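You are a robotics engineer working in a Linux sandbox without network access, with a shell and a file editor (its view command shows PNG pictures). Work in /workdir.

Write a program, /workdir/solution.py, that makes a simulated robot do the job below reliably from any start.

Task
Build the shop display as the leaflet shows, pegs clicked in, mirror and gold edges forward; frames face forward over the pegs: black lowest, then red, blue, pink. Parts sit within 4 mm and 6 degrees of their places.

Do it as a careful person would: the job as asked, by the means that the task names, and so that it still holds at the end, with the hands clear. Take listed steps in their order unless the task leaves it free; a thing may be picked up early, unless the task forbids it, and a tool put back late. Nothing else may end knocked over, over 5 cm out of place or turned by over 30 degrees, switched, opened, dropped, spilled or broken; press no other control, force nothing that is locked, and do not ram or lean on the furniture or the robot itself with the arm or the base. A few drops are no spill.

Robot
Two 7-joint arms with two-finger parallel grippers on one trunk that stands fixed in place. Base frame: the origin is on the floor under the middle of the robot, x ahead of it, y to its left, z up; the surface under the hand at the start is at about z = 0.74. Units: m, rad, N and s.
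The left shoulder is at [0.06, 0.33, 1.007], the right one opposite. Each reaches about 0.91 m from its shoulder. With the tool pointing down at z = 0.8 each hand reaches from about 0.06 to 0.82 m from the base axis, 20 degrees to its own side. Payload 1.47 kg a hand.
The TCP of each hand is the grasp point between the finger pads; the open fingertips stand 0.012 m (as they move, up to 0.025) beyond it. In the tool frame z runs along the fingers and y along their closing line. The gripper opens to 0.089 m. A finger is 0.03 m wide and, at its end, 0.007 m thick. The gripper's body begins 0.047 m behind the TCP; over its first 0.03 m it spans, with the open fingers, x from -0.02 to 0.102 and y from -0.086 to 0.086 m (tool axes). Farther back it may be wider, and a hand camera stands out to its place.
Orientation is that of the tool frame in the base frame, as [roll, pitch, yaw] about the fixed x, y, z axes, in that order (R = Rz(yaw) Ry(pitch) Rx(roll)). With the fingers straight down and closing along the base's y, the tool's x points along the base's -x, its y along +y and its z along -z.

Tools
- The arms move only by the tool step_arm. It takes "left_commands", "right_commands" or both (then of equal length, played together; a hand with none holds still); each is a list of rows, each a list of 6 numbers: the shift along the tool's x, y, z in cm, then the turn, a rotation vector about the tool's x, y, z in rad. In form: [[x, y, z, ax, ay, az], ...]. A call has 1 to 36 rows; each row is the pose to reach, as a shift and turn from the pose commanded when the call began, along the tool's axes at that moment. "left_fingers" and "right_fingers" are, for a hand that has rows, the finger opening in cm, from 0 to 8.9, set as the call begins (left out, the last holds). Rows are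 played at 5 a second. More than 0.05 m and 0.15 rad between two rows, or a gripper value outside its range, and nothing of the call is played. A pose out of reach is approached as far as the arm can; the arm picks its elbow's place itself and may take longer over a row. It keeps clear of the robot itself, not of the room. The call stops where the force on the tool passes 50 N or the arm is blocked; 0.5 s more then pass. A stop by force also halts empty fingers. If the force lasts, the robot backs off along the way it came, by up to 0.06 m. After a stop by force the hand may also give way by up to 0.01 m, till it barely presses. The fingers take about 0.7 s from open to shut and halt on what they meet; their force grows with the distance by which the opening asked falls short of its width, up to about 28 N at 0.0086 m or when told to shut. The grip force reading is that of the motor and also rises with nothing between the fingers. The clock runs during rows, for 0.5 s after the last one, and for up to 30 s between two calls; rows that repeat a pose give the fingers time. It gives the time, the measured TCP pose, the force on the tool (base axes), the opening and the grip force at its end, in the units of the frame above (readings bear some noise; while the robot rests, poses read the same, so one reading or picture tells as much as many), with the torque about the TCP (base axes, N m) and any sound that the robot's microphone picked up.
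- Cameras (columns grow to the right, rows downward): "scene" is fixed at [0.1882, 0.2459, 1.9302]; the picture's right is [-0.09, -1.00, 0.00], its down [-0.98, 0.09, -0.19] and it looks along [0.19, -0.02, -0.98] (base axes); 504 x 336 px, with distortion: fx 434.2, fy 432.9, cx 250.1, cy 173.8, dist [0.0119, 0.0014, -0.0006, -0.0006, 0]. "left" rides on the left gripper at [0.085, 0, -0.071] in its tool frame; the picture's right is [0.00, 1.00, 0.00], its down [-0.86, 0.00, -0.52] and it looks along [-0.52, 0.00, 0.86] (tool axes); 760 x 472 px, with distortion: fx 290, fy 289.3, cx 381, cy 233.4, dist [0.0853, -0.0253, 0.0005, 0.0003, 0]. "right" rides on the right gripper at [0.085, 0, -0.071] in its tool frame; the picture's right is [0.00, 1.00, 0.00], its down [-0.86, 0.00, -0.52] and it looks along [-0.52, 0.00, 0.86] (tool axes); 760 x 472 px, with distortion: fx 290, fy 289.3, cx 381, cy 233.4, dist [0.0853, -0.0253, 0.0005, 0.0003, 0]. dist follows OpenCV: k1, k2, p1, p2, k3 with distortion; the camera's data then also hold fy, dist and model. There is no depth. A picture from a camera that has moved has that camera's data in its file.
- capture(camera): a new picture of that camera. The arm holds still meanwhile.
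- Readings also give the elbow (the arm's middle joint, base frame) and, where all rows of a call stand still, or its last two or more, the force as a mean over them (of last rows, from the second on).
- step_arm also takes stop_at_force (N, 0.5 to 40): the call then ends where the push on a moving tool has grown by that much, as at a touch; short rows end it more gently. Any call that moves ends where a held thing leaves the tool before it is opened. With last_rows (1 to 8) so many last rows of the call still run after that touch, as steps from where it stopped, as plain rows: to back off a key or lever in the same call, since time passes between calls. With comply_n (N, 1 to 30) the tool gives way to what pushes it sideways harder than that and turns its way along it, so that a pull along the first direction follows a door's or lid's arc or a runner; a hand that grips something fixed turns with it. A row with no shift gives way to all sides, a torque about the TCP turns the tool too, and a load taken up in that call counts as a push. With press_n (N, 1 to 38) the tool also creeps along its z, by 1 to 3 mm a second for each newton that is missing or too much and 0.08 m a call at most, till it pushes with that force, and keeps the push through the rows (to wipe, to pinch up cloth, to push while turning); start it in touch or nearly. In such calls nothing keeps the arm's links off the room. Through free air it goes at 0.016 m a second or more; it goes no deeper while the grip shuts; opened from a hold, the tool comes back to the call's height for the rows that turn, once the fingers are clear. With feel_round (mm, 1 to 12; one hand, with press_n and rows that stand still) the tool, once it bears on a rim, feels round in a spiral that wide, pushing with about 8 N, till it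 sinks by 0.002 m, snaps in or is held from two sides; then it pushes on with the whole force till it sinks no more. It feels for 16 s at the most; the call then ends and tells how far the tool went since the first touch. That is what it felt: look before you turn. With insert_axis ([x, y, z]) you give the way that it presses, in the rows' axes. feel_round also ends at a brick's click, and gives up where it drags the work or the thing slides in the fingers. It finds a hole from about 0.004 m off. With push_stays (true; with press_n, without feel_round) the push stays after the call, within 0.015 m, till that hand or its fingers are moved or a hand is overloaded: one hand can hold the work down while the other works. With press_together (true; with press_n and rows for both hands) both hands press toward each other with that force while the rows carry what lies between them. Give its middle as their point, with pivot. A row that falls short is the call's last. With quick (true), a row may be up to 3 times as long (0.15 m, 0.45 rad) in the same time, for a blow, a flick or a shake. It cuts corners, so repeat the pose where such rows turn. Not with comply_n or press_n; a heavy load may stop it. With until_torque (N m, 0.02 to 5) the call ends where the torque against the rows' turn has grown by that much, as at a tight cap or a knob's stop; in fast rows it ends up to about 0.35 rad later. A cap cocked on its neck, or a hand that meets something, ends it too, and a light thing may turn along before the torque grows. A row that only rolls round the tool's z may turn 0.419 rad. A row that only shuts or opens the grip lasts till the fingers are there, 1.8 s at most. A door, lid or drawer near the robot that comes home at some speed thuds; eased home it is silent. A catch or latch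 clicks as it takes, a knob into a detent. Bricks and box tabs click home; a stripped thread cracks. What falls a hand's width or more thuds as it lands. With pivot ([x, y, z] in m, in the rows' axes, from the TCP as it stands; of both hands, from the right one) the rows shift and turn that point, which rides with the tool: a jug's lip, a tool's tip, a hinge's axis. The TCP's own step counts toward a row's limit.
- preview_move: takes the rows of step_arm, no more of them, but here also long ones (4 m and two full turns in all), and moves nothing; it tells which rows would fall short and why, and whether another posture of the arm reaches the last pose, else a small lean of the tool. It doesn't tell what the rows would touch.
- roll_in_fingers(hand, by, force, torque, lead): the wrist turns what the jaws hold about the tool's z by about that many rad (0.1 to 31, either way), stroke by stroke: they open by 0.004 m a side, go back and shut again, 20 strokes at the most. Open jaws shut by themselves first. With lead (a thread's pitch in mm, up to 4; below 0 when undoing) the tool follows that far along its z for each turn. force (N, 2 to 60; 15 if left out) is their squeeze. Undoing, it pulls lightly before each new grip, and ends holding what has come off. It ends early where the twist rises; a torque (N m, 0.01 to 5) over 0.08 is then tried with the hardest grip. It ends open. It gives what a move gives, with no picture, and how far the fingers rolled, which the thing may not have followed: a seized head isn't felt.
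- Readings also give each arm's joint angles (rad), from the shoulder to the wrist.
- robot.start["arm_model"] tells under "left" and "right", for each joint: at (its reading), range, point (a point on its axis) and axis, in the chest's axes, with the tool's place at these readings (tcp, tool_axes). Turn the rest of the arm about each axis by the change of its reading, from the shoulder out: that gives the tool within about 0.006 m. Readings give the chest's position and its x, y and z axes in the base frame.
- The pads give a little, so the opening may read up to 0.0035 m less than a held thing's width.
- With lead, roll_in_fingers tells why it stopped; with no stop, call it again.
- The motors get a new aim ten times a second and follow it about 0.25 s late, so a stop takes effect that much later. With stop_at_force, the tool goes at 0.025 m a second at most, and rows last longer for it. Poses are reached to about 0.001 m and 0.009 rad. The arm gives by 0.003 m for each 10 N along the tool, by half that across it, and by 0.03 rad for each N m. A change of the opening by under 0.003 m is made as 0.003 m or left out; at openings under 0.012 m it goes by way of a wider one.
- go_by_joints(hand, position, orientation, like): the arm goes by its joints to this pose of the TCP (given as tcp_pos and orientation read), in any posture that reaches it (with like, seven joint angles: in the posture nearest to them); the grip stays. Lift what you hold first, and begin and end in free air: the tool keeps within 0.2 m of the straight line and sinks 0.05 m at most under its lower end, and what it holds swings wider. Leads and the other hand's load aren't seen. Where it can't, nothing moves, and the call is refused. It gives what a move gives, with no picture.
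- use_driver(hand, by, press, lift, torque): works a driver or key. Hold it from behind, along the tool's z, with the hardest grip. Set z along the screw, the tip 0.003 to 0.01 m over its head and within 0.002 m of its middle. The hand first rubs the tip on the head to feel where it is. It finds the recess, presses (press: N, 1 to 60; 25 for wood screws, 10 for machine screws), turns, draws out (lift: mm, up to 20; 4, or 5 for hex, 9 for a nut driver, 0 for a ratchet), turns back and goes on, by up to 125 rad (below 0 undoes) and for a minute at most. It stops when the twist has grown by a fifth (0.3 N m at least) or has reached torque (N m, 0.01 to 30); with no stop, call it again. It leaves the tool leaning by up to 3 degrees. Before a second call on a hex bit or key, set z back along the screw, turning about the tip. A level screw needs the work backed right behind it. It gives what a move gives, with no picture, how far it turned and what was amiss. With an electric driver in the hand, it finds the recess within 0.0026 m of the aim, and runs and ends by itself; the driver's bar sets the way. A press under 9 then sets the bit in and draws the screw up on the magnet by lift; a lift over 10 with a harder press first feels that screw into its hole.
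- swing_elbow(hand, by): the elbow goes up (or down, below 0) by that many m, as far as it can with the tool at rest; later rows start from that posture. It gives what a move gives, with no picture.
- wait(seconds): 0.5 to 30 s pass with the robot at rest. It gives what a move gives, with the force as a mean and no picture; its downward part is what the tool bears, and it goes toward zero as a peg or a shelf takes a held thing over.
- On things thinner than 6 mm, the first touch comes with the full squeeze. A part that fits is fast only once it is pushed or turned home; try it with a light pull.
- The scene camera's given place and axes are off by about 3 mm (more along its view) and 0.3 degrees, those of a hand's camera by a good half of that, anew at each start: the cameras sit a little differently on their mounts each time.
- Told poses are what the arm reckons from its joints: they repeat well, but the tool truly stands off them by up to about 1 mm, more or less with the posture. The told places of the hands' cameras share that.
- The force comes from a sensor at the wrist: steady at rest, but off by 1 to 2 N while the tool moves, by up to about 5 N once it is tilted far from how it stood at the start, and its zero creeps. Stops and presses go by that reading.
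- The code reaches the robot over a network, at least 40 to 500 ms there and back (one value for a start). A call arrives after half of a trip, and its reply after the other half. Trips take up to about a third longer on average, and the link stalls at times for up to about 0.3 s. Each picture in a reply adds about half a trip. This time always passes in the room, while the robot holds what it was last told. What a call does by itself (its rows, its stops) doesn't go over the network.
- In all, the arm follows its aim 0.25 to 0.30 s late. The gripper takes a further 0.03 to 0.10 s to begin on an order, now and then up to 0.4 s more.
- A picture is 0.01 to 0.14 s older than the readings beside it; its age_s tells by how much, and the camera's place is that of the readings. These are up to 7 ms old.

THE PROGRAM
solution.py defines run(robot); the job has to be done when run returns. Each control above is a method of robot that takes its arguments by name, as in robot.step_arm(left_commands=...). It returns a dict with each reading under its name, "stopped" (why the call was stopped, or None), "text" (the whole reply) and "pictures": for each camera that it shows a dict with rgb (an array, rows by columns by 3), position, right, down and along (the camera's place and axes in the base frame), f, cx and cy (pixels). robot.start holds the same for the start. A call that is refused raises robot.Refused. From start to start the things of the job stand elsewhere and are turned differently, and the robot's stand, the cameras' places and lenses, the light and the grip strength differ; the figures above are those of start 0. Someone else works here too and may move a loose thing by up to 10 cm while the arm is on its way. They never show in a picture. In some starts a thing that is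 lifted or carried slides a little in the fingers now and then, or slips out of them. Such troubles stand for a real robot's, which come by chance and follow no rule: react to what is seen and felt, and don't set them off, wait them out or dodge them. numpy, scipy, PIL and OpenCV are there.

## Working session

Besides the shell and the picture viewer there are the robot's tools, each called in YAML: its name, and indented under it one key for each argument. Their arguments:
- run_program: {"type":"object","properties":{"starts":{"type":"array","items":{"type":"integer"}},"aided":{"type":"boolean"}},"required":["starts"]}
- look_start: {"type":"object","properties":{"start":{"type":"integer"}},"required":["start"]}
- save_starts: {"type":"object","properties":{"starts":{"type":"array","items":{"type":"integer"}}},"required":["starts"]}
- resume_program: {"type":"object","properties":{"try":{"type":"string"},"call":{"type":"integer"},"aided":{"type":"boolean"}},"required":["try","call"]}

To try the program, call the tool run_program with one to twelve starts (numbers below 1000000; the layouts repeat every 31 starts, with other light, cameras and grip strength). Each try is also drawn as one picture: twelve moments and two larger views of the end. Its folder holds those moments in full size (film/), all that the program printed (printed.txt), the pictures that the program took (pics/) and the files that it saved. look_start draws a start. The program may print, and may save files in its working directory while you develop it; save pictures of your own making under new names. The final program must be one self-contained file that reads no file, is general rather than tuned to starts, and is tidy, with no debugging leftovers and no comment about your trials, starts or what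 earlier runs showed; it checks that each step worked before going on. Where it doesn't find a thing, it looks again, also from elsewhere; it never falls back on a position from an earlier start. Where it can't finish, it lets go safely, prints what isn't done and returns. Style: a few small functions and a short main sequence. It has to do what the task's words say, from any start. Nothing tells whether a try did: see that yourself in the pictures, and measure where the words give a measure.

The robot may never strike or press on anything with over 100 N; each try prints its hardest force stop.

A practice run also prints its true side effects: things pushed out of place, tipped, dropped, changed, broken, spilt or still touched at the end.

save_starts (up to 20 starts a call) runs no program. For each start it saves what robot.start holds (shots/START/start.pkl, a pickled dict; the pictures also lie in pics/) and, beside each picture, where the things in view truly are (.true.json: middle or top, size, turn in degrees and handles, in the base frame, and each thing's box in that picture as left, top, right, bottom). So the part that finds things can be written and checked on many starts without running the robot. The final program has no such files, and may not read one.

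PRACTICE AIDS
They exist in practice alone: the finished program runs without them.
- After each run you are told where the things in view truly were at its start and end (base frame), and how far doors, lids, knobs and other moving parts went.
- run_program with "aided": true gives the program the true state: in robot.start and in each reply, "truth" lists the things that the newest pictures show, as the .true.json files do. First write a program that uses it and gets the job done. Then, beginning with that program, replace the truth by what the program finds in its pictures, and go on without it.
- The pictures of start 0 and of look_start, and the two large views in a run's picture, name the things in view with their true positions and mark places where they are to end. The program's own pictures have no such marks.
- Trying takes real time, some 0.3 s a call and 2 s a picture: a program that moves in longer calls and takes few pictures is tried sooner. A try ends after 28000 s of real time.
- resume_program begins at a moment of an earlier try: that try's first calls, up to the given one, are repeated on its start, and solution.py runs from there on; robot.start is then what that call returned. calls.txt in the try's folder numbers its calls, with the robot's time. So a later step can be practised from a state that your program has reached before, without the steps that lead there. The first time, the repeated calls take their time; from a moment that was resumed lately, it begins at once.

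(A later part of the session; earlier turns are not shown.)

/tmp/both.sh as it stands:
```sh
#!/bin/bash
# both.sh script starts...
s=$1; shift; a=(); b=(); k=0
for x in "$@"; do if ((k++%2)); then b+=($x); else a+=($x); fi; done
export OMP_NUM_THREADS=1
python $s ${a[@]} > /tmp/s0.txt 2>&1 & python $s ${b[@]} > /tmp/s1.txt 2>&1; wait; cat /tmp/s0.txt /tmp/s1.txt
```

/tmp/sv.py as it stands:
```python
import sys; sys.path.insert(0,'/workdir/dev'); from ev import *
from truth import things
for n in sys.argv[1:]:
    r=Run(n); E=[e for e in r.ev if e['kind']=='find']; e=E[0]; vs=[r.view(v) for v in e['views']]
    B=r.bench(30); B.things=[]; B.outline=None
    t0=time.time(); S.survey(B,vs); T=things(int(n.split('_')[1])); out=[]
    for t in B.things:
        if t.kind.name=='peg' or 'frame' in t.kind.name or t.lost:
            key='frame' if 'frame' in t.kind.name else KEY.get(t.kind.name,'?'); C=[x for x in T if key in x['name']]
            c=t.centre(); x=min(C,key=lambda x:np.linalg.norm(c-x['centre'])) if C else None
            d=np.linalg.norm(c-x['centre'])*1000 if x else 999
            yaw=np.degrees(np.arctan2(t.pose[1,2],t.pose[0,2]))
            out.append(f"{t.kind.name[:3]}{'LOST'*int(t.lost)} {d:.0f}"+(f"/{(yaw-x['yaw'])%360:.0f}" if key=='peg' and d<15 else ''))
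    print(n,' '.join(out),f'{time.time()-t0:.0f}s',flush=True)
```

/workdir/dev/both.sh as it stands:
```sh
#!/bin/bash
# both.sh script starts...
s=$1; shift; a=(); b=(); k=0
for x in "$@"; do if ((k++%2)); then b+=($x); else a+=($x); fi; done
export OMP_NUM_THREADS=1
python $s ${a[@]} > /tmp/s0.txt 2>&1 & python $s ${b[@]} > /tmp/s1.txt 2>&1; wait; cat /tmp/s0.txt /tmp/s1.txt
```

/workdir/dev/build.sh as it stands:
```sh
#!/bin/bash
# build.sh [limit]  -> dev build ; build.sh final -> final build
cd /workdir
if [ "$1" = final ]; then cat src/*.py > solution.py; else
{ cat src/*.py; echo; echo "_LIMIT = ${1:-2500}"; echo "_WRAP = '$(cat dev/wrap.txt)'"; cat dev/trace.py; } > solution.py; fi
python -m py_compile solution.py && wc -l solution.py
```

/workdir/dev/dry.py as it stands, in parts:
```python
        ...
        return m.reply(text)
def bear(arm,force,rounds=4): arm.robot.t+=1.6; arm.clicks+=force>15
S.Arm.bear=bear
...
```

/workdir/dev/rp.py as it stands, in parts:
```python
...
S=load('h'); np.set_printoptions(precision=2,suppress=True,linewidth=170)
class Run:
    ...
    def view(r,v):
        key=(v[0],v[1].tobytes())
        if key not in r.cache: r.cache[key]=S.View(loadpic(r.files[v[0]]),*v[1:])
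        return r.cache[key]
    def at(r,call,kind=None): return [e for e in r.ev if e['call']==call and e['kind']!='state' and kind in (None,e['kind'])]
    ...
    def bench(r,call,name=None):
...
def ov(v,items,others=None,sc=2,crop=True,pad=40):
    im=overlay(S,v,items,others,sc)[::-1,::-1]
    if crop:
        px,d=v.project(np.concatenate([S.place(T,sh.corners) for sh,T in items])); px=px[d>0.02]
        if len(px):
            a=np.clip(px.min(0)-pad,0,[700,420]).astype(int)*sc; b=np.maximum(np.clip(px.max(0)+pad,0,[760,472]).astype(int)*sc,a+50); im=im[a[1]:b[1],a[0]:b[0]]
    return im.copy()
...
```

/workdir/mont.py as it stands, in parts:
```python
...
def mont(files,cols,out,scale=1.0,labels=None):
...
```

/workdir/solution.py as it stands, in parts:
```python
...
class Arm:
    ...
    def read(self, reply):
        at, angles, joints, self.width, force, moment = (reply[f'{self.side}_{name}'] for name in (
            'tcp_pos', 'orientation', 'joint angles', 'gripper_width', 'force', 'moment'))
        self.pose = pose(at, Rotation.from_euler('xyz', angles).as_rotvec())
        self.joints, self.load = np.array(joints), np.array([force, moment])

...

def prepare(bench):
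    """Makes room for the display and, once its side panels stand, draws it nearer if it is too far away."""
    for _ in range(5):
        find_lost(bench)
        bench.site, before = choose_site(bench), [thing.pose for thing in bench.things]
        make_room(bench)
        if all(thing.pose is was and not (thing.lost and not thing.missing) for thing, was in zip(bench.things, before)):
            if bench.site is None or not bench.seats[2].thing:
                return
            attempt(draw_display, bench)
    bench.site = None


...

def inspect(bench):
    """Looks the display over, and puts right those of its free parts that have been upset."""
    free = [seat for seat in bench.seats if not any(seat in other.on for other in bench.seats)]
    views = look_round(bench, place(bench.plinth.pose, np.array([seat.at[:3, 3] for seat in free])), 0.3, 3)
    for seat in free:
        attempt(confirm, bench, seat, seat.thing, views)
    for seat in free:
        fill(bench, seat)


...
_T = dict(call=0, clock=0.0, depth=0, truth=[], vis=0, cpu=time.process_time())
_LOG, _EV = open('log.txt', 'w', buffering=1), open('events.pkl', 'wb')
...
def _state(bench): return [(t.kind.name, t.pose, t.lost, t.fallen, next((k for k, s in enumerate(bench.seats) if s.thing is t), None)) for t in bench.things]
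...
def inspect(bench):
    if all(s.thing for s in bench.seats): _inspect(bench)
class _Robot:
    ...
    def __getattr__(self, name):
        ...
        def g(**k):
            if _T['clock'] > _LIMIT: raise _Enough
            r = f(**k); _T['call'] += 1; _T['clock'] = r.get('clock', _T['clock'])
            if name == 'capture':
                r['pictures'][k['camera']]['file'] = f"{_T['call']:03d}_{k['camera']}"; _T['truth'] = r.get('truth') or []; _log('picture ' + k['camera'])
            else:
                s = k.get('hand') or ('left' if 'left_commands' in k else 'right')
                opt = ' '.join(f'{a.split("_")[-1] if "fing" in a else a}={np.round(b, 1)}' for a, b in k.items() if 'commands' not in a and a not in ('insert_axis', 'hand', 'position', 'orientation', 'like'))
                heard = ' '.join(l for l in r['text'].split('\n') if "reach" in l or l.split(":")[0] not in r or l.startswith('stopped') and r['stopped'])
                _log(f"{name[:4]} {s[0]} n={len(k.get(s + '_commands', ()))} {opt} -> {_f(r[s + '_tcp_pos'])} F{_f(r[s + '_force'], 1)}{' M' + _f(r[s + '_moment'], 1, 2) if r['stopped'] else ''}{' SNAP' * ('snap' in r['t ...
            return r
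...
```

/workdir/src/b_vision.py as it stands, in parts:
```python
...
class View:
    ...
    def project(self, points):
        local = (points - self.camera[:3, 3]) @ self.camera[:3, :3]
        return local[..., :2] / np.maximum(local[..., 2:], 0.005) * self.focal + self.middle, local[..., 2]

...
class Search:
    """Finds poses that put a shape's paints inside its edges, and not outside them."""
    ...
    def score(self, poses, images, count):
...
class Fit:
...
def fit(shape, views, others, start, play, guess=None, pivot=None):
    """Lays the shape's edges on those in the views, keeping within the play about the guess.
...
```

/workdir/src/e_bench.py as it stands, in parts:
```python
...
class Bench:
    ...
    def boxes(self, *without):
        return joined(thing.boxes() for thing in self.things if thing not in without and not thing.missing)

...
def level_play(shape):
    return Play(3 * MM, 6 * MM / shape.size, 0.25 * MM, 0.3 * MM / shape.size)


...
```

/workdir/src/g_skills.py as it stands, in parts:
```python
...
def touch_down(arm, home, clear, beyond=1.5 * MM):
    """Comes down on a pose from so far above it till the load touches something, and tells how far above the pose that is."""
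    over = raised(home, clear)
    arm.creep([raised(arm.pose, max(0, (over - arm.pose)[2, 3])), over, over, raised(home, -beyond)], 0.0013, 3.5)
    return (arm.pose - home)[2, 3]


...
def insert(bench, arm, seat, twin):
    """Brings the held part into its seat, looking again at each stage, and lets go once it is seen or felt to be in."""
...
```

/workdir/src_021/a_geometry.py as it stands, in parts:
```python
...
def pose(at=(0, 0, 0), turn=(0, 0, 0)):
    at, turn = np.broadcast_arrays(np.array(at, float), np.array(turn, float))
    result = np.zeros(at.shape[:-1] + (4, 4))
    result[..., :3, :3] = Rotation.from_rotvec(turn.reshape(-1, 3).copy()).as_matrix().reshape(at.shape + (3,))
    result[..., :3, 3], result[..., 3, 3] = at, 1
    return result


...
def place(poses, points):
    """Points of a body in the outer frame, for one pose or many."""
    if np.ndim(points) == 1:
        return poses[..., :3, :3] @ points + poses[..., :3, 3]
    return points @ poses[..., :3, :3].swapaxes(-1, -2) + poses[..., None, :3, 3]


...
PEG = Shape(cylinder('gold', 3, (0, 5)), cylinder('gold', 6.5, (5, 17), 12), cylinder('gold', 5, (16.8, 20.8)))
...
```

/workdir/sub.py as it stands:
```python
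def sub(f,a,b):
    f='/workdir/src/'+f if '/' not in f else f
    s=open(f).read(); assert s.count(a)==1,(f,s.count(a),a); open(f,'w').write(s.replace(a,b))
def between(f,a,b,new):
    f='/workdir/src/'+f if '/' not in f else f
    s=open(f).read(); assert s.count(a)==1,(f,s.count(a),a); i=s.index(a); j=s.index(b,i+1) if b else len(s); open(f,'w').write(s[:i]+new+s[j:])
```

View /workdir/view/a.png

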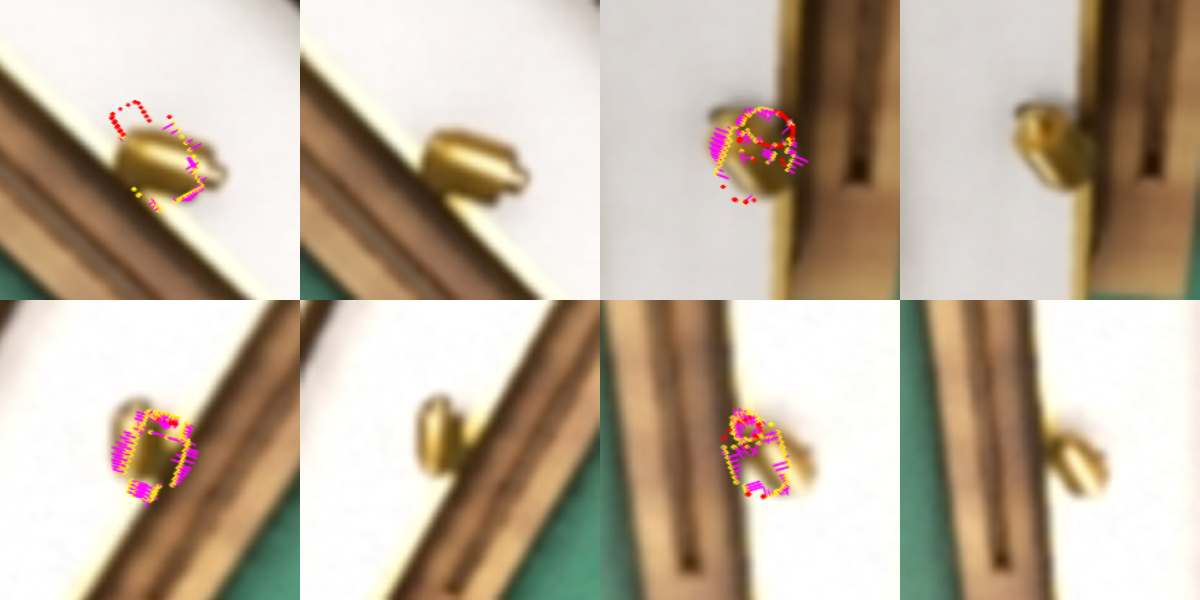

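```bash
cd /workdir; export OMP_NUM_THREADS=1; cat > /tmp/p.py <<'E'
import sys; sys.path.insert(0,'/workdir/dev')
from rp import *
r=Run('020_0'); B=r.bench(184,'seek'); t=[t for t in B.things if t.kind.name=='peg' and t.lost][0]; ims=[]
for c in (188,219):
    vs=[r.view(v) for v in r.at(c,'find')[0]['views']]; others=B.boxes(t); se=S.Search(S.PEG,vs,others); out=[]
    for yaw in range(0,360,30):
        T=S.pose(turn=[0,0,np.radians(yaw)])@t.kind.resting[0]; T[:3,3]+=np.array([.418,.203,.7937])-S.place(T,S.PEG.centre)
        f=S.fit(S.PEG,vs,others,T,S.level_play(S.PEG)); out.append((f.worth,f))
        print(yaw,f'{f.share:.2f} {f.worth:.0f}',f.pose[:2,2],(S.place(f.pose,S.PEG.centre)*1000).round(),se.score(f.pose[None],se.sharp,200)[0].round(),se.score(T[None],se.sharp,200)[0].round())
    o=max(out,key=lambda x:x[0])[1]
    for v,l in zip(vs,se.sharp):
        ims.append(cv2.resize(ov(v,[(S.PEG,o.pose)],B.boxes(t),4,True,20),(300,300)))
        px=v.project(S.place(o.pose,S.PEG.centre))[0].astype(int); ims.append(cv2.resize(cv2.cvtColor(l[0][max(0,px[1]-30):px[1]+30,max(0,px[0]-30):px[0]+30].copy(),cv2.COLOR_GRAY2BGR),(300,300),interpolation=cv2.INTER_NEAREST))
mont(ims,4,'view/a.png')
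E
python /tmp/p.py
```

```text
0 0.57 74 [ 0.43 -0.9 ] [417. 206. 794.] 13360.0 13445.0
30 0.51 65 [ 0.42 -0.91] [417. 205. 794.] 12448.0 9306.0
60 0.52 90 [ 0.66 -0.75] [416. 205. 794.] 14426.0 6157.0
90 0.53 107 [ 0.97 -0.24] [415. 202. 794.] 10346.0 7067.0
120 0.29 26 [0.63 0.77] [419. 206. 794.] 5984.0 6382.0
150 0.46 63 [0.29 0.96] [415. 202. 794.] 7427.0 8739.0
180 0.58 84 [-0.5   0.86] [418. 203. 794.] 11929.0 10624.0
210 0.56 94 [-0.5   0.87] [418. 203. 794.] 11090.0 11281.0
240 0.57 107 [-0.56  0.83] [418. 203. 794.] 12180.0 8948.0
270 0.39 59 [-0.97  0.24] [419. 201. 794.] 8078.0 8268.0
300 0.37 39 [-0.61 -0.79] [419. 206. 794.] 6770.0 8592.0
330 0.38 38 [-0.38 -0.92] [418. 207. 794.] 7558.0 11144.0
0 0.53 109 [ 0.53 -0.85] [417. 204. 794.] 3402.0 5670.0
30 0.57 129 [ 0.59 -0.81] [417. 204. 794.] 3905.0 3667.0
60 0.58 143 [ 0.63 -0.78] [417. 204. 794.] 3869.0 3444.0
90 0.43 64 [ 0.99 -0.17] [418. 201. 794.] 2253.0 2515.0
120 0.41 68 [0.89 0.46] [414. 200. 794.] 5918.0 2627.0
150 0.45 81 [0.54 0.84] [413. 202. 794.] 2402.0 3282.0
180 0.52 99 [-0.49  0.87] [418. 203. 794.] 5208.0 4498.0
210 0.53 115 [-0.61  0.79] [418. 204. 794.] 5738.0 4703.0
240 0.54 119 [-0.69  0.72] [417. 204. 794.] 5310.0 4768.0
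270 0.47 90 [-1.    0.05] [420. 204. 794.] 2338.0 4746.0
300 0.44 79 [-0.74 -0.67] [414. 202. 794.] 5296.0 4976.0
330 0.44 83 [-0.66 -0.75] [413. 204. 794.] 1823.0 5831.0
```

View /workdir/view/a.png

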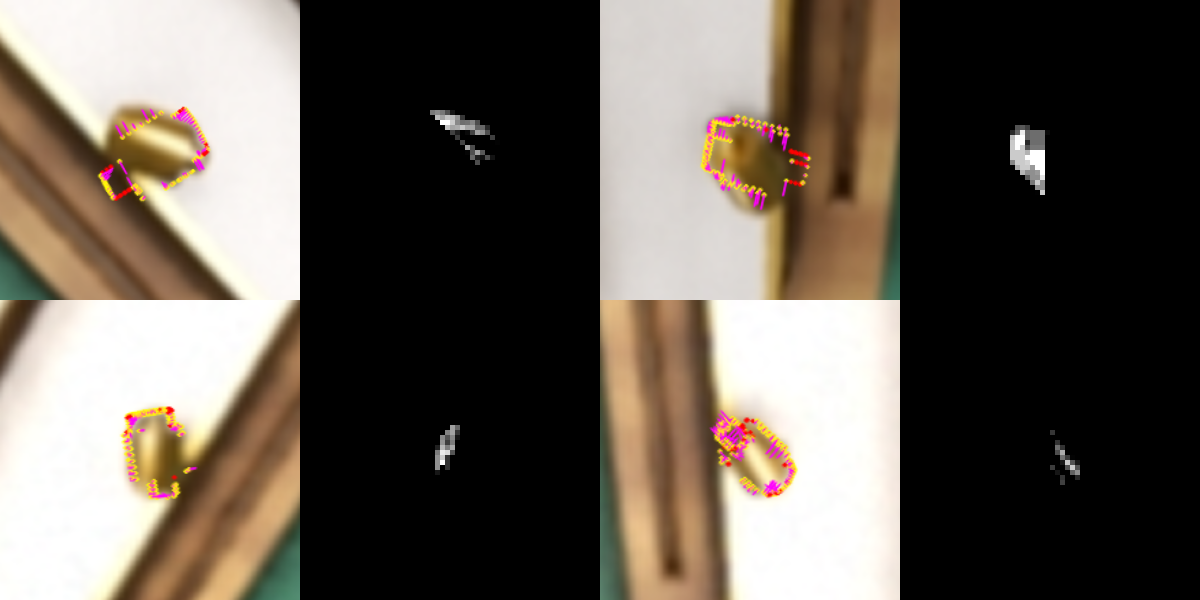

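```bash
cd /workdir; export OMP_NUM_THREADS=1; python - <<'E'
from sub import *
f='dev/dry.py'
sub(f,"LOG=[]\n","""LOG=[]
fh=S.find_hole
def find_hole(arm,kind,home,along): S.touch_down(arm,home,0.0075); arm.robot.t+=4; return True
S.find_hole=find_hole
S.measure=lambda bench,thing,guess,views:S.Fit(guess,90,100)
""")
sub(f,"def bear(arm,force,rounds=4)","def bear(arm,force,rounds)")
E
dev/both.sh dev/sv.py $(seq 0 30) | sort -n | tr '\n' ';'; timeout 450 dev/both.sh dev/dry.py 2 6 11 15 | cut -c1-900
```

```text
 0 | peg 2/61 10s; 1 | shelf 78/0 11s; 2 | carton LOST 11s; 3 12s; 4 | red frame LOST | peg LOST 9s; 5 | peg 2/163 11s; 6 | dish LOST | red frame LOST | pink frame 800/83 10s; 7 | peg 2/155 11s; 8 | header 5/1 11s; 9 | peg 2/162 11s;10 11s;11 | peg 1/173 12s;12 | peg 1/20 12s;13 | peg 2/19 10s;14 13s;15 10s;16 12s;17 12s;18 | carton LOST 11s;19 12s;20 | black frame LOST | peg 3/179 12s;21 | dish LOST | red frame LOST | pink frame 51/8 | peg 0/120 11s;22 | red frame LOST 13s;23 12s;24 | red frame LOST 10s;25 | peg 1/163 13s;26 9s;27 10s;28 | red frame LOST 11s;29 | red frame LOST | pink frame 17/3 11s;30 | peg 0/17 12s; 2 UNBLOCK:peg [the hands can not get at the peg] UNBLOCK:peg [the hands can not get at the peg] UNBLOCK:peg [the hands can not get at the peg] UNBLOCK:peg [the hands can not get at the peg] UNBLOCK:peg [the hands can not get at the peg] sid sid UNBLOCK:peg [the hands can not get at the peg] UNBLOCK:peg [the hands can not get at the peg] UNBLOCK:peg [the hands can not get at the peg] UNBLOCK:peg [the hands can not get at the peg] UNBLOCK:peg [the hands can not get at the peg] she she she she put put H peg go H peg H peg go UNBLOCK:peg [the hands can not get at the peg] UNBLOCK:peg [the hands can not get at the peg] UNBLOCK:peg [the hands can not get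 at the peg] UNBLOCK:peg [the hands can not get at the peg] UNBLOCK:peg [the hands can not get at the peg] UNBLOCK:peg [the hands can not get at the peg] UNBLOCK:peg [the hands can not get at the peg] UNBLOCK:peg [the hands can not get at the 
11 UNBLOCK:peg ASIDE:mir [there is no way to put the mirror aside] sid sid UNBLOCK:peg ASIDE:mir [there is no way to put the mirror aside] she she she she put H peg put H peg go H peg go UNBLOCK:peg ASIDE:mir [there is no way to put the mirror aside] UNBLOCK:peg ASIDE:mir [there is no way to put the mirror aside] UNBLOCK:peg ASIDE:mir [there is no way to put the mirror aside] UNBLOCK:peg ASIDE:mir [there is no way to put the mirror aside] UNBLOCK:peg ASIDE:mir [there is no way to put the mirror aside] UNBLOCK:peg ASIDE:mir [there is no way to put the mirror aside] UNBLOCK:peg ASIDE:mir [there is no way to put the mirror aside] UNBLOCK:peg ASIDE:mir [there is no way to put the mirror aside] UNBLOCK:peg ASIDE:mir [there is no way to put the mirror aside] UNBLOCK:peg ASIDE:mir [there is no way to put the mirror aside] UNBLOCK:peg ASIDE:mir [there is no way to put the mirror aside] UNBLOCK:p
 6 UNBLOCK:pin [the hands can not get at the pink frame] UNBLOCK:peg [the hands can not get at the peg] UNBLOCK:peg [the hands can not get at the peg] UNBLOCK:pin [the hands can not get at the pink frame] UNBLOCK:peg [the hands can not get at the peg] UNBLOCK:peg [the hands can not get at the peg] UNBLOCK:pin [the hands can not get at the pink frame] UNBLOCK:peg [the hands can not get at the peg] UNBLOCK:peg [the hands can not get at the peg] UNBLOCK:pin [the hands can not get at the pink frame] UNBLOCK:peg [the hands can not get at the peg] UNBLOCK:peg [the hands can not get at the peg] UNBLOCK:pin [the hands can not get at the pink frame] UNBLOCK:peg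 [the hands can not get at the peg] UNBLOCK:peg [the hands can not get at the peg] sid sid noroute go UNBLOCK:pin [the hands can not get at the pink frame] UNBLOCK:peg [the hands can not get at the peg] UNBLOCK:peg [the hands can not get at
15 UNBLOCK:she [the hands can not get at the shelf] sid sid UNBLOCK:she [the hands can not get at the shelf] DRAW[-89.  27.]-0 UNBLOCK:she [the hands can not get at the shelf] she she she UNBLOCK:she [the hands can not get at the shelf] UNBLOCK:she [the hands can not get at the shelf] UNBLOCK:she [the hands can not get at the shelf] UNBLOCK:she [the hands can not get at the shelf] UNBLOCK:she [the hands can not get at the shelf] UNBLOCK:she [the hands can not get at the shelf] UNBLOCK:she [the hands can not get at the shelf] UNBLOCK:she [the hands can not get at the shelf] UNBLOCK:she [the hands can not get at the shelf] UNBLOCK:she [the hands can not get at the shelf] UNBLOCK:she [the hands can not get at the shelf] UNBLOCK:she [the hands can not get at the shelf] [no shelf could be put in its place] go [not done: shelf, peg, peg, peg, peg, mirror, header, name plate, black frame, red f
```

```bash
cd /workdir; ls runs | grep "^01[6-9]\|^02" | tr '\n' ' '; dev/build.sh 30; python - <<'E'
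import re
s=open('/workdir/solution.py').read()
s=s.replace("if _T['clock'] > _LIMIT: raise _Enough","if _T.get('surveyed'): raise _Enough").replace("def inspect(bench):\n    if all","def prepare(bench):\n    pickle.dump(dict(kind='state', name='prepare', call=_T['call'], things=_state(bench), outline=bench.outline, arms=[(x.aim, x.joints, x.width, x.mount, x.gain) for x in bench.arms]), _EV); _EV.flush(); raise _Enough\ndef inspect(bench):\n    if all")
open('/workdir/solution.py','w').write(s)
E
grep -n "^def prepare" solution.py
```

```text
016_start0 016_start1 016_start17 016_start22 016_start26 016_start4 016_start6 016_start9 017_start6 018_start6 019_start6 020_start0 020_start1 020_start22 020_start5 021_start0 021_start1 021_start13 021_start17 021_start18 021_start21 021_start22 021_start3 021_start4 021_start5 021_start8 021_start9 2085 solution.py
1885:def prepare(bench):
2061:def prepare(bench):
```

run_program:
  starts: [2,6,7,10,11,12,14,15,16,19,20,23]
  aided: true

```text
start 2: the program ran to its end; ended at 39 s after 19 calls; force stops 0; side effects: none; picture: runs/022_start2/film.png
truly, at the start (base frame, m): display plinth middle [0.463, 0.25, 0.75], turned -90.0 degrees; stepped side panel middle [0.448, 0.437, 0.819], turned 2.0 degrees; stepped side panel middle [0.449, 0.389, 0.819], turned 2.0 degrees; display shelf middle [0.406, 0.585, 0.754], turned -96.0 degrees; display frame middle [0.477, -0.208, 0.763], turned -108.0 degrees; display shelf middle [0.483, 0.577, 0.754], turned -96.0 degrees; display frame middle [0.3, -0.118, 0.763], turned -85.0 degrees; display shelf middle [0.561, 0.569, 0.754], turned -96.0 degrees; display frame middle [0.596, -0.13, 0.763], turned -66.0 degrees; display shelf middle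 [0.638, 0.561, 0.754], turned -96.0 degrees; display frame middle [0.379, -0.148, 0.763], turned -114.0 degrees; mirror panel middle [0.495, 0.096, 0.8], turned 0.0 degrees; header sign middle [0.739, 0.13, 0.76], turned 71.0 degrees; name plate middle [0.495, 0.024, 0.763], turned 0.0 degrees; nose peg middle [0.246, 0.258, 0.746], turned -136.0 degrees; nose peg middle [0.509, -0.017, 0.746], turned 66.0 degrees
truly, at the end (base frame, m): display plinth middle [0.463, 0.25, 0.75], turned -90.0 degrees; stepped side panel middle [0.448, 0.437, 0.819], turned 2.0 degrees; stepped side panel middle [0.449, 0.389, 0.819], turned 2.0 degrees; display shelf middle [0.406, 0.585, 0.754], turned -96.0 degrees; display frame middle [0.477, -0.208, 0.763], turned -108.0 degrees; display shelf middle [0.483, 0.577, 0.754], turned -96.0 degrees; display frame middle [0.3, -0.118, 0.763], turned -85.0 degrees; display shelf middle [0.561, 0.569, 0.754], turned -96.0 degrees; display frame middle [0.596, -0.13, 0.763], turned -66.0 degrees; display shelf middle [0.638, 0.561, 0.754], turned -96.0 degrees; display frame middle [0.379, -0.148, 0.763], turned -114.0 degrees; mirror panel middle [0.495, 0.096, 0.8], turned 0.0 degrees; header sign middle [0.739, 0.13, 0.76], turned 71.0 degrees; name plate middle [0.495, 0.024, 0.763], turned 0.0 degrees; nose peg middle [0.246, 0.258, 0.746], turned -136.0 degrees; nose peg middle [0.509, -0.017, 0.746], turned 66.0 degrees
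time limit
clock 39 calls 19 cpu 10

start 6: the program ran to its end; ended at 40 s after 19 calls; force stops 0; side effects: none; picture: runs/022_start6/film.png
truly, at the start (base frame, m): display plinth middle [0.413, 0.2, 0.75], turned -90.0 degrees; stepped side panel middle [0.441, 0.393, 0.819], turned -9.0 degrees; stepped side panel middle [0.433, 0.346, 0.819], turned -9.0 degrees; display shelf middle [0.325, 0.578, 0.754], turned -99.0 degrees; display frame middle [0.427, -0.15, 0.763], turned 81.0 degrees; display shelf middle [0.402, 0.565, 0.754], turned -99.0 degrees; display frame middle [0.215, -0.109, 0.763], turned -96.0 degrees; display shelf middle [0.479, 0.553, 0.754], turned -99.0 degrees; display frame middle [0.517, -0.16, 0.763], turned -81.0 degrees; display shelf middle [0.556, 0.54, 0.754], turned -99.0 degrees; display frame middle [0.278, -0.149, 0.763], turned -109.0 degrees; mirror panel middle [0.469, 0.053, 0.8], turned -4.0 degrees; header sign middle [0.466, 0.017, 0.766], turned -4.0 degrees; name plate middle [0.464, -0.019, 0.763], turned -4.0 degrees; nose peg middle [0.342, -0.249, 0.746], turned 117.0 degrees; nose peg middle [0.24, 0.274, 0.746], turned 63.0 degrees
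truly, at the end (base frame, m): display plinth middle [0.413, 0.2, 0.75], turned -90.0 degrees; stepped side panel middle [0.441, 0.393, 0.819], turned -9.0 degrees; stepped side panel middle [0.433, 0.346, 0.819], turned -9.0 degrees; display shelf middle [0.325, 0.578, 0.754], turned -99.0 degrees; display frame middle [0.427, -0.15, 0.763], turned 81.0 degrees; display shelf middle [0.402, 0.565, 0.754], turned -99.0 degrees; display frame middle [0.215, -0.109, 0.763], turned -96.0 degrees; display shelf middle [0.479, 0.553, 0.754], turned -99.0 degrees; display frame middle [0.517, -0.16, 0.763], turned -81.0 degrees; display shelf middle [0.556, 0.54, 0.754], turned -99.0 degrees; display frame middle [0.278, -0.149, 0.763], turned -109.0 degrees; mirror panel middle [0.469, 0.053, 0.8], turned -4.0 degrees; header sign middle [0.466, 0.017, 0.766], turned -4.0 degrees; name plate middle [0.464, -0.019, 0.763], turned -4.0 degrees; nose peg middle [0.342, -0.249, 0.746], turned 117.0 degrees; nose peg middle [0.24, 0.274, 0.746], turned 63.0 degrees
time limit
clock 40 calls 19 cpu 11

start 7: the program ran to its end; ended at 42 s after 19 calls; force stops 0; side effects: none; picture: runs/022_start7/film.png
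truly, at the start (base frame, m): display plinth middle [0.726, 0.08, 0.75], turned 84.0 degrees; stepped side panel middle [0.717, 0.316, 0.819], turned 2.0 degrees; stepped side panel middle [0.719, 0.268, 0.819], turned 2.0 degrees; display shelf middle [0.499, 0.464, 0.754], turned -88.0 degrees; display frame middle [0.653, -0.264, 0.763], turned -77.0 degrees; display shelf middle [0.577, 0.466, 0.754], turned -88.0 degrees; display frame middle [0.51, -0.242, 0.763], turned -100.0 degrees; display shelf middle [0.655, 0.468, 0.754], turned -88.0 degrees; display frame middle [0.76, -0.3, 0.763], turned -84.0 degrees; display shelf middle [0.733, 0.47, 0.754], turned -88.0 degrees; display frame middle [0.58, -0.255, 0.763], turned -108.0 degrees; mirror panel middle [0.655, -0.063, 0.8], turned 1.0 degrees; header sign middle [0.713, -0.25, 0.76], turned 88.0 degrees; name plate middle [0.657, -0.135, 0.763], turned 1.0 degrees; nose peg middle [0.526, 0.035, 0.746], turned 162.0 degrees; nose peg middle [0.906, -0.145, 0.746], turned 83.0 degrees
truly, at the end (base frame, m): display plinth middle [0.726, 0.08, 0.75], turned 84.0 degrees; stepped side panel middle [0.717, 0.316, 0.819], turned 2.0 degrees; stepped side panel middle [0.719, 0.268, 0.819], turned 2.0 degrees; display shelf middle [0.499, 0.464, 0.754], turned -88.0 degrees; display frame middle [0.653, -0.264, 0.763], turned -77.0 degrees; display shelf middle [0.577, 0.466, 0.754], turned -88.0 degrees; display frame middle [0.51, -0.242, 0.763], turned -100.0 degrees; display shelf middle [0.655, 0.468, 0.754], turned -88.0 degrees; display frame middle [0.76, -0.3, 0.763], turned -84.0 degrees; display shelf middle [0.733, 0.47, 0.754], turned -88.0 degrees; display frame middle [0.58, -0.255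, 0.763], turned -108.0 degrees; mirror panel middle [0.655, -0.063, 0.8], turned 1.0 degrees; header sign middle [0.713, -0.25, 0.76], turned 88.0 degrees; name plate middle [0.657, -0.135, 0.763], turned 1.0 degrees; nose peg middle [0.526, 0.035, 0.746], turned 162.0 degrees; nose peg middle [0.906, -0.145, 0.746], turned 83.0 degrees
time limit
clock 41 calls 19 cpu 12

start 10: the program ran to its end; ended at 42 s after 19 calls; force stops 0; side effects: none; picture: runs/022_start10/film.png
truly, at the start (base frame, m): display plinth middle [0.604, 0.257, 0.75], turned -84.0 degrees; stepped side panel middle [0.614, 0.462, 0.819], turned -4.0 degrees; stepped side panel middle [0.61, 0.414, 0.819], turned -4.0 degrees; display shelf middle [0.446, 0.618, 0.754], turned -87.0 degrees; display frame middle [0.6, -0.111, 0.763], turned -106.0 degrees; display shelf middle [0.524, 0.623, 0.754], turned -87.0 degrees; display frame middle [0.45, -0.104, 0.763], turned -111.0 degrees; display shelf middle [0.602, 0.627, 0.754], turned -87.0 degrees; display frame middle [0.706, -0.088, 0.763], turned -94.0 degrees; display shelf middle [0.68, 0.631, 0.754], turned -87.0 degrees; display frame middle [0.526, -0.12, 0.763], turned -92.0 degrees; mirror panel middle [0.666, 0.092, 0.8], turned -3.0 degrees; header sign middle [0.861, -0.028, 0.76], turned -87.0 degrees; name plate middle [0.661, 0.021, 0.763], turned -3.0 degrees; nose peg middle [0.428, 0.27, 0.746], turned -106.0 degrees; nose peg middle [0.744, -0.063, 0.746], turned -81.0 degrees
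truly, at the end (base frame, m): display plinth middle [0.604, 0.257, 0.75], turned -84.0 degrees; stepped side panel middle [0.614, 0.462, 0.819], turned -4.0 degrees; stepped side panel middle [0.61, 0.414, 0.819], turned -4.0 degrees; display shelf middle [0.446, 0.618, 0.754], turned -87.0 degrees; display frame middle [0.6, -0.111, 0.763], turned -106.0 degrees; display shelf middle [0.524, 0.623, 0.754], turned -87.0 degrees; display frame middle [0.45, -0.104, 0.763], turned -111.0 degrees; display shelf middle [0.602, 0.627, 0.754], turned -87.0 degrees; display frame middle [0.706, -0.088, 0.763], turned -94.0 degrees; display shelf middle [0.68, 0.631, 0.754], turned -87.0 degrees; display frame middle [0.526, -0.12, 0.763], turned -92.0 degrees; mirror panel middle [0.666, 0.092, 0.8], turned -3.0 degrees; header sign middle [0.861, -0.028, 0.76], turned -87.0 degrees; name plate middle [0.661, 0.021, 0.763], turned -3.0 degrees; nose peg middle [0.428, 0.27, 0.746], turned -106.0 degrees; nose peg middle [0.744, -0.063, 0.746], turned -81.0 degrees
time limit
clock 41 calls 19 cpu 10

start 11: the program ran to its end; ended at 38 s after 18 calls; force stops 0; side effects: none; picture: runs/022_start11/film.png
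truly, at the start (base frame, m): display plinth middle [0.563, 0.15, 0.75], turned -90.0 degrees; stepped side panel middle [0.577, 0.334, 0.819], turned -5.0 degrees; stepped side panel middle [0.573, 0.286, 0.819], turned -5.0 degrees; display shelf middle [0.39, 0.518, 0.754], turned -99.0 degrees; display frame middle [0.619, -0.313, 0.763], turned 91.0 degrees; display shelf middle [0.467, 0.506, 0.754], turned -99.0 degrees; display frame middle [0.42, -0.192, 0.763], turned -94.0 degrees; display shelf middle [0.544, 0.494, 0.754], turned -99.0 degrees; display frame middle [0.761, -0.111, 0.763], turned -93.0 degrees; display shelf middle [0.621, 0.482, 0.754], turned -99.0 degrees; display frame middle [0.535, -0.258, 0.763], turned -117.0 degrees; mirror panel middle [0.595, -0.004, 0.8], turned 0.0 degrees; header sign middle [0.795, 0.153, 0.76], turned -115.0 degrees; name plate middle [0.595, -0.076, 0.763], turned 0.0 degrees; nose peg middle [0.485, -0.126, 0.746], turned 82.0 degrees; nose peg middle [0.602, -0.174, 0.746], turned 35.0 degrees
truly, at the end (base frame, m): display plinth middle [0.563, 0.15, 0.75], turned -90.0 degrees; stepped side panel middle [0.577, 0.334, 0.819], turned -5.0 degrees; stepped side panel middle [0.573, 0.286, 0.819], turned -5.0 degrees; display shelf middle [0.39, 0.518, 0.754], turned -99.0 degrees; display frame middle [0.619, -0.313, 0.763], turned 91.0 degrees; display shelf middle [0.467, 0.506, 0.754], turned -99.0 degrees; display frame middle [0.42, -0.192, 0.763], turned -94.0 degrees; display shelf middle [0.544, 0.494, 0.754], turned -99.0 degrees; display frame middle [0.761, -0.111, 0.763], turned -93.0 degrees; display shelf middle [0.621, 0.482, 0.754], turned -99.0 degrees; display frame middle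 [0.535, -0.258, 0.763], turned -117.0 degrees; mirror panel middle [0.595, -0.004, 0.8], turned 0.0 degrees; header sign middle [0.795, 0.153, 0.76], turned -115.0 degrees; name plate middle [0.595, -0.076, 0.763], turned 0.0 degrees; nose peg middle [0.485, -0.126, 0.746], turned 82.0 degrees; nose peg middle [0.602, -0.174, 0.746], turned 35.0 degrees
time limit
clock 38 calls 18 cpu 10

start 12: the program ran to its end; ended at 41 s after 20 calls; force stops 0; side effects: none; picture: runs/022_start12/film.png
truly, at the start (base frame, m): display plinth middle [0.651, 0.299, 0.75], turned -96.0 degrees; stepped side panel middle [0.689, 0.492, 0.819], turned 2.0 degrees; stepped side panel middle [0.69, 0.444, 0.819], turned 2.0 degrees; display shelf middle [0.486, 0.716, 0.754], turned -103.0 degrees; display frame middle [0.847, 0.035, 0.763], turned 149.0 degrees; display shelf middle [0.562, 0.698, 0.754], turned -103.0 degrees; display frame middle [0.463, -0.069, 0.763], turned -94.0 degrees; display shelf middle [0.638, 0.68, 0.754], turned -103.0 degrees; display frame middle [0.723, -0.027, 0.763], turned -90.0 degrees; display shelf middle [0.714, 0.662, 0.754], turned -103.0 degrees; display frame middle [0.656, -0.035, 0.763], turned -119.0 degrees; mirror panel middle [0.65, 0.15, 0.8], turned -1.0 degrees; header sign middle [0.582, -0.064, 0.76], turned 86.0 degrees; name plate middle [0.649, 0.078, 0.763], turned -1.0 degrees; nose peg middle [0.405, -0.059, 0.746], turned 154.0 degrees; nose peg middle [0.453, 0.349, 0.746], turned 135.0 degrees
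truly, at the end (base frame, m): display plinth middle [0.651, 0.299, 0.75], turned -96.0 degrees; stepped side panel middle [0.689, 0.492, 0.819], turned 2.0 degrees; stepped side panel middle [0.69, 0.444, 0.819], turned 2.0 degrees; display shelf middle [0.486, 0.716, 0.754], turned -103.0 degrees; display frame middle [0.847, 0.035, 0.763], turned 149.0 degrees; display shelf middle [0.562, 0.698, 0.754], turned -103.0 degrees; display frame middle [0.463, -0.069, 0.763], turned -94.0 degrees; display shelf middle [0.638, 0.68, 0.754], turned -103.0 degrees; display frame middle [0.723, -0.027, 0.763], turned -90.0 degrees; display shelf middle [0.714, 0.662, 0.754], turned -103.0 degrees; display frame middle [0.656, -0.035, 0.763], turned -119.0 degrees; mirror panel middle [0.65, 0.15, 0.8], turned -1.0 degrees; header sign middle [0.582, -0.064, 0.76], turned 86.0 degrees; name plate middle [0.649, 0.078, 0.763], turned -1.0 degrees; nose peg middle [0.405, -0.059, 0.746], turned 154.0 degrees; nose peg middle [0.453, 0.349, 0.746], turned 135.0 degrees
time limit
clock 41 calls 20 cpu 11

start 14: the program ran to its end; ended at 41 s after 19 calls; force stops 0; side effects: none; picture: runs/022_start14/film.png
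truly, at the start (base frame, m): display plinth middle [0.663, 0.25, 0.75], turned -90.0 degrees; stepped side panel middle [0.677, 0.442, 0.819], turned 5.0 degrees; stepped side panel middle [0.681, 0.395, 0.819], turned 5.0 degrees; display shelf middle [0.5, 0.647, 0.754], turned -96.0 degrees; display frame middle [0.835, 0.08, 0.763], turned -105.0 degrees; display shelf middle [0.577, 0.64, 0.754], turned -96.0 degrees; display frame middle [0.492, -0.098, 0.763], turned -71.0 degrees; display shelf middle [0.655, 0.632, 0.754], turned -96.0 degrees; display frame middle [0.713, -0.135, 0.763], turned -74.0 degrees; display shelf middle [0.732, 0.624, 0.754], turned -96.0 degrees; display frame middle [0.58, -0.122, 0.763], turned -91.0 degrees; mirror panel middle [0.694, 0.114, 0.8], turned 0.0 degrees; header sign middle [0.456, 0.084, 0.76], turned 102.0 degrees; name plate middle [0.694, 0.042, 0.763], turned 0.0 degrees; nose peg middle [0.466, 0.253, 0.746], turned 129.0 degrees; nose peg middle [0.467, 0.205, 0.746], turned 133.0 degrees
truly, at the end (base frame, m): display plinth middle [0.663, 0.25, 0.75], turned -90.0 degrees; stepped side panel middle [0.677, 0.442, 0.819], turned 5.0 degrees; stepped side panel middle [0.681, 0.395, 0.819], turned 5.0 degrees; display shelf middle [0.5, 0.647, 0.754], turned -96.0 degrees; display frame middle [0.835, 0.08, 0.763], turned -105.0 degrees; display shelf middle [0.577, 0.64, 0.754], turned -96.0 degrees; display frame middle [0.492, -0.098, 0.763], turned -71.0 degrees; display shelf middle [0.655, 0.632, 0.754], turned -96.0 degrees; display frame middle [0.713, -0.135, 0.763], turned -74.0 degrees; display shelf middle [0.732, 0.624, 0.754], turned -96.0 degrees; display frame middle [0.58, -0.122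, 0.763], turned -91.0 degrees; mirror panel middle [0.694, 0.114, 0.8], turned 0.0 degrees; header sign middle [0.456, 0.084, 0.76], turned 102.0 degrees; name plate middle [0.694, 0.042, 0.763], turned 0.0 degrees; nose peg middle [0.466, 0.253, 0.746], turned 129.0 degrees; nose peg middle [0.467, 0.205, 0.746], turned 133.0 degrees
time limit
clock 41 calls 19 cpu 12

start 15: the program ran to its end; ended at 47 s after 20 calls; force stops 0; side effects: none; picture: runs/022_start15/film.png
truly, at the start (base frame, m): display plinth middle [0.659, 0.302, 0.75], turned -89.0 degrees; stepped side panel middle [0.698, 0.505, 0.819], turned 0.0 degrees; stepped side panel middle [0.698, 0.457, 0.819], turned 0.0 degrees; display shelf middle [0.591, 0.66, 0.754], turned -93.0 degrees; display frame middle [0.694, -0.07, 0.763], turned 75.0 degrees; display shelf middle [0.669, 0.656, 0.754], turned -93.0 degrees; display frame middle [0.508, -0.108, 0.763], turned -114.0 degrees; display shelf middle [0.747, 0.651, 0.754], turned -93.0 degrees; display frame middle [0.8, -0.053, 0.763], turned -61.0 degrees; display shelf middle [0.825, 0.647, 0.754], turned -93.0 degrees; display frame middle [0.587, -0.063, 0.763], turned -102.0 degrees; mirror panel middle [0.722, 0.122, 0.8], turned -3.0 degrees; header sign middle [0.726, 0.173, 0.76], turned -175.0 degrees; name plate middle [0.719, 0.05, 0.763], turned -3.0 degrees; nose peg middle [0.478, 0.015, 0.746], turned -17.0 degrees; nose peg middle [0.595, 0.118, 0.762], turned -114.0 degrees
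truly, at the end (base frame, m): display plinth middle [0.659, 0.302, 0.75], turned -89.0 degrees; stepped side panel middle [0.698, 0.505, 0.819], turned 0.0 degrees; stepped side panel middle [0.698, 0.457, 0.819], turned 0.0 degrees; display shelf middle [0.591, 0.66, 0.754], turned -93.0 degrees; display frame middle [0.694, -0.07, 0.763], turned 75.0 degrees; display shelf middle [0.669, 0.656, 0.754], turned -93.0 degrees; display frame middle [0.508, -0.108, 0.763], turned -114.0 degrees; display shelf middle [0.747, 0.651, 0.754], turned -93.0 degrees; display frame middle [0.8, -0.053, 0.763], turned -61.0 degrees; display shelf middle [0.825, 0.647, 0.754], turned -93.0 degrees; display frame middle [0.587, -0.063, 0.763], turned -102.0 degrees; mirror panel middle [0.722, 0.122, 0.8], turned -3.0 degrees; header sign middle [0.726, 0.173, 0.76], turned -175.0 degrees; name plate middle [0.719, 0.05, 0.763], turned -3.0 degrees; nose peg middle [0.478, 0.015, 0.746], turned -17.0 degrees; nose peg middle [0.595, 0.118, 0.762], turned -114.0 degrees
time limit
clock 46 calls 20 cpu 12

start 16: the program ran to its end; ended at 46 s after 19 calls; force stops 0; side effects: none; picture: runs/022_start16/film.png
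truly, at the start (base frame, m): display plinth middle [0.724, 0.166, 0.75], turned -92.0 degrees; stepped side panel middle [0.664, 0.353, 0.819], turned -1.0 degrees; stepped side panel middle [0.664, 0.305, 0.819], turned -1.0 degrees; display shelf middle [0.603, 0.489, 0.754], turned -64.0 degrees; display frame middle [0.63, -0.118, 0.763], turned 0.0 degrees; display shelf middle [0.673, 0.524, 0.754], turned -64.0 degrees; display frame middle [0.518, -0.18, 0.763], turned -97.0 degrees; display shelf middle [0.743, 0.558, 0.754], turned -64.0 degrees; display frame middle [0.816, -0.203, 0.763], turned -62.0 degrees; display shelf middle [0.813, 0.593, 0.754], turned -64.0 degrees; display frame middle [0.674, -0.217, 0.763], turned -91.0 degrees; mirror panel middle [0.699, 0.013, 0.8], turned 0.0 degrees; header sign middle [0.699, -0.023, 0.766], turned 0.0 degrees; name plate middle [0.699, -0.059, 0.763], turned 0.0 degrees; nose peg middle [0.56, -0.211, 0.746], turned 1.0 degrees; nose peg middle [0.451, -0.164, 0.746], turned -37.0 degrees
truly, at the end (base frame, m): display plinth middle [0.724, 0.166, 0.75], turned -92.0 degrees; stepped side panel middle [0.664, 0.353, 0.819], turned -1.0 degrees; stepped side panel middle [0.664, 0.305, 0.819], turned -1.0 degrees; display shelf middle [0.603, 0.489, 0.754], turned -64.0 degrees; display frame middle [0.63, -0.118, 0.763], turned 0.0 degrees; display shelf middle [0.673, 0.524, 0.754], turned -64.0 degrees; display frame middle [0.518, -0.18, 0.763], turned -97.0 degrees; display shelf middle [0.743, 0.558, 0.754], turned -64.0 degrees; display frame middle [0.816, -0.203, 0.763], turned -62.0 degrees; display shelf middle [0.813, 0.593, 0.754], turned -64.0 degrees; display frame middle [0.674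, -0.217, 0.763], turned -91.0 degrees; mirror panel middle [0.699, 0.013, 0.8], turned 0.0 degrees; header sign middle [0.699, -0.023, 0.766], turned 0.0 degrees; name plate middle [0.699, -0.059, 0.763], turned 0.0 degrees; nose peg middle [0.56, -0.211, 0.746], turned 1.0 degrees; nose peg middle [0.451, -0.164, 0.746], turned -37.0 degrees
time limit
clock 46 calls 19 cpu 9

start 19: the program ran to its end; ended at 46 s after 18 calls; force stops 0; side effects: none; picture: runs/022_start19/film.png
truly, at the start (base frame, m): display plinth middle [0.598, 0.088, 0.75], turned 97.0 degrees; stepped side panel middle [0.588, 0.29, 0.819], turned 1.0 degrees; stepped side panel middle [0.589, 0.242, 0.819], turned 1.0 degrees; display shelf middle [0.416, 0.416, 0.754], turned -71.0 degrees; display frame middle [0.561, -0.236, 0.763], turned 99.0 degrees; display shelf middle [0.49, 0.441, 0.754], turned -71.0 degrees; display frame middle [0.41, -0.282, 0.763], turned -96.0 degrees; display shelf middle [0.564, 0.466, 0.754], turned -71.0 degrees; display frame middle [0.626, -0.231, 0.763], turned -92.0 degrees; display shelf middle [0.638, 0.491, 0.754], turned -71.0 degrees; display frame middle [0.505, -0.279, 0.763], turned -75.0 degrees; mirror panel middle [0.595, -0.054, 0.8], turned 0.0 degrees; header sign middle [0.366, 0.068, 0.76], turned -86.0 degrees; name plate middle [0.595, -0.126, 0.763], turned 0.0 degrees; nose peg middle [0.813, -0.101, 0.746], turned 86.0 degrees; nose peg middle [0.451, -0.184, 0.746], turned 92.0 degrees
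truly, at the end (base frame, m): display plinth middle [0.598, 0.088, 0.75], turned 97.0 degrees; stepped side panel middle [0.588, 0.29, 0.819], turned 1.0 degrees; stepped side panel middle [0.589, 0.242, 0.819], turned 1.0 degrees; display shelf middle [0.416, 0.416, 0.754], turned -71.0 degrees; display frame middle [0.561, -0.236, 0.763], turned 99.0 degrees; display shelf middle [0.49, 0.441, 0.754], turned -71.0 degrees; display frame middle [0.41, -0.282, 0.763], turned -96.0 degrees; display shelf middle [0.564, 0.466, 0.754], turned -71.0 degrees; display frame middle [0.626, -0.231, 0.763], turned -92.0 degrees; display shelf middle [0.638, 0.491, 0.754], turned -71.0 degrees; display frame middle [0.505, -0.279, 0.763], turned -75.0 degrees; mirror panel middle [0.595, -0.054, 0.8], turned 0.0 degrees; header sign middle [0.366, 0.068, 0.76], turned -86.0 degrees; name plate middle [0.595, -0.126, 0.763], turned 0.0 degrees; nose peg middle [0.813, -0.101, 0.746], turned 86.0 degrees; nose peg middle [0.451, -0.184, 0.746], turned 92.0 degrees
time limit
clock 45 calls 18 cpu 11

start 20: the program ran to its end; ended at 42 s after 20 calls; force stops 0; side effects: none; picture: runs/022_start20/film.png
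truly, at the start (base frame, m): display plinth middle [0.636, 0.283, 0.75], turned -94.0 degrees; stepped side panel middle [0.71, 0.496, 0.819], turned 5.0 degrees; stepped side panel middle [0.714, 0.448, 0.819], turned 5.0 degrees; display shelf middle [0.533, 0.672, 0.754], turned -89.0 degrees; display frame middle [0.412, -0.068, 0.763], turned -88.0 degrees; display shelf middle [0.611, 0.674, 0.754], turned -89.0 degrees; display frame middle [0.494, -0.08, 0.763], turned -94.0 degrees; display shelf middle [0.689, 0.676, 0.754], turned -89.0 degrees; display frame middle [0.624, -0.065, 0.763], turned -92.0 degrees; display shelf middle [0.767, 0.678, 0.754], turned -89.0 degrees; display frame middle [0.553, -0.108, 0.763], turned -68.0 degrees; mirror panel middle [0.636, 0.139, 0.8], turned 5.0 degrees; header sign middle [0.639, 0.103, 0.766], turned 5.0 degrees; name plate middle [0.642, 0.067, 0.763], turned 5.0 degrees; nose peg middle [0.846, 0.137, 0.746], turned -32.0 degrees; nose peg middle [0.666, -0.126, 0.746], turned -76.0 degrees
truly, at the end (base frame, m): display plinth middle [0.636, 0.283, 0.75], turned -94.0 degrees; stepped side panel middle [0.71, 0.496, 0.819], turned 5.0 degrees; stepped side panel middle [0.714, 0.448, 0.819], turned 5.0 degrees; display shelf middle [0.533, 0.672, 0.754], turned -89.0 degrees; display frame middle [0.412, -0.068, 0.763], turned -88.0 degrees; display shelf middle [0.611, 0.674, 0.754], turned -89.0 degrees; display frame middle [0.494, -0.08, 0.763], turned -94.0 degrees; display shelf middle [0.689, 0.676, 0.754], turned -89.0 degrees; display frame middle [0.624, -0.065, 0.763], turned -92.0 degrees; display shelf middle [0.767, 0.678, 0.754], turned -89.0 degrees; display frame middle [0.553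, -0.108, 0.763], turned -68.0 degrees; mirror panel middle [0.636, 0.139, 0.8], turned 5.0 degrees; header sign middle [0.639, 0.103, 0.766], turned 5.0 degrees; name plate middle [0.642, 0.067, 0.763], turned 5.0 degrees; nose peg middle [0.666, -0.126, 0.746], turned -76.0 degrees; nose peg middle [0.454, 0.339, 0.746], turned 20.0 degrees
time limit
clock 42 calls 20 cpu 11

start 23: the program ran to its end; ended at 44 s after 18 calls; force stops 0; side effects: none; picture: runs/022_start23/film.png
truly, at the start (base frame, m): display plinth middle [0.612, 0.175, 0.75], turned 89.0 degrees; stepped side panel middle [0.535, 0.413, 0.819], turned 0.0 degrees; stepped side panel middle [0.534, 0.365, 0.819], turned 0.0 degrees; display shelf middle [0.443, 0.577, 0.754], turned -93.0 degrees; display frame middle [0.679, -0.135, 0.763], turned 67.0 degrees; display shelf middle [0.521, 0.573, 0.754], turned -93.0 degrees; display frame middle [0.342, -0.146, 0.763], turned -88.0 degrees; display shelf middle [0.599, 0.569, 0.754], turned -93.0 degrees; display frame middle [0.604, -0.16, 0.763], turned -93.0 degrees; display shelf middle [0.677, 0.564, 0.754], turned -93.0 degrees; display frame middle [0.433, -0.139, 0.763], turned -121.0 degrees; mirror panel middle [0.519, 0.031, 0.8], turned -4.0 degrees; header sign middle [0.517, -0.005, 0.766], turned -4.0 degrees; name plate middle [0.515, -0.041, 0.763], turned -4.0 degrees; nose peg middle [0.381, -0.237, 0.746], turned -89.0 degrees; nose peg middle [0.301, -0.104, 0.746], turned -178.0 degrees
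truly, at the end (base frame, m): display plinth middle [0.612, 0.175, 0.75], turned 89.0 degrees; stepped side panel middle [0.535, 0.413, 0.819], turned 0.0 degrees; stepped side panel middle [0.534, 0.365, 0.819], turned 0.0 degrees; display shelf middle [0.443, 0.577, 0.754], turned -93.0 degrees; display frame middle [0.679, -0.135, 0.763], turned 67.0 degrees; display shelf middle [0.521, 0.573, 0.754], turned -93.0 degrees; display frame middle [0.342, -0.146, 0.763], turned -88.0 degrees; display shelf middle [0.599, 0.569, 0.754], turned -93.0 degrees; display frame middle [0.604, -0.16, 0.763], turned -93.0 degrees; display shelf middle [0.677, 0.564, 0.754], turned -93.0 degrees; display frame middle [0.433, -0.139, 0.763], turned -121.0 degrees; mirror panel middle [0.519, 0.031, 0.8], turned -4.0 degrees; header sign middle [0.517, -0.005, 0.766], turned -4.0 degrees; name plate middle [0.515, -0.041, 0.763], turned -4.0 degrees; nose peg middle [0.381, -0.237, 0.746], turned -89.0 degrees; nose peg middle [0.301, -0.104, 0.746], turned -178.0 degrees
time limit
clock 43 calls 18 cpu 8
```

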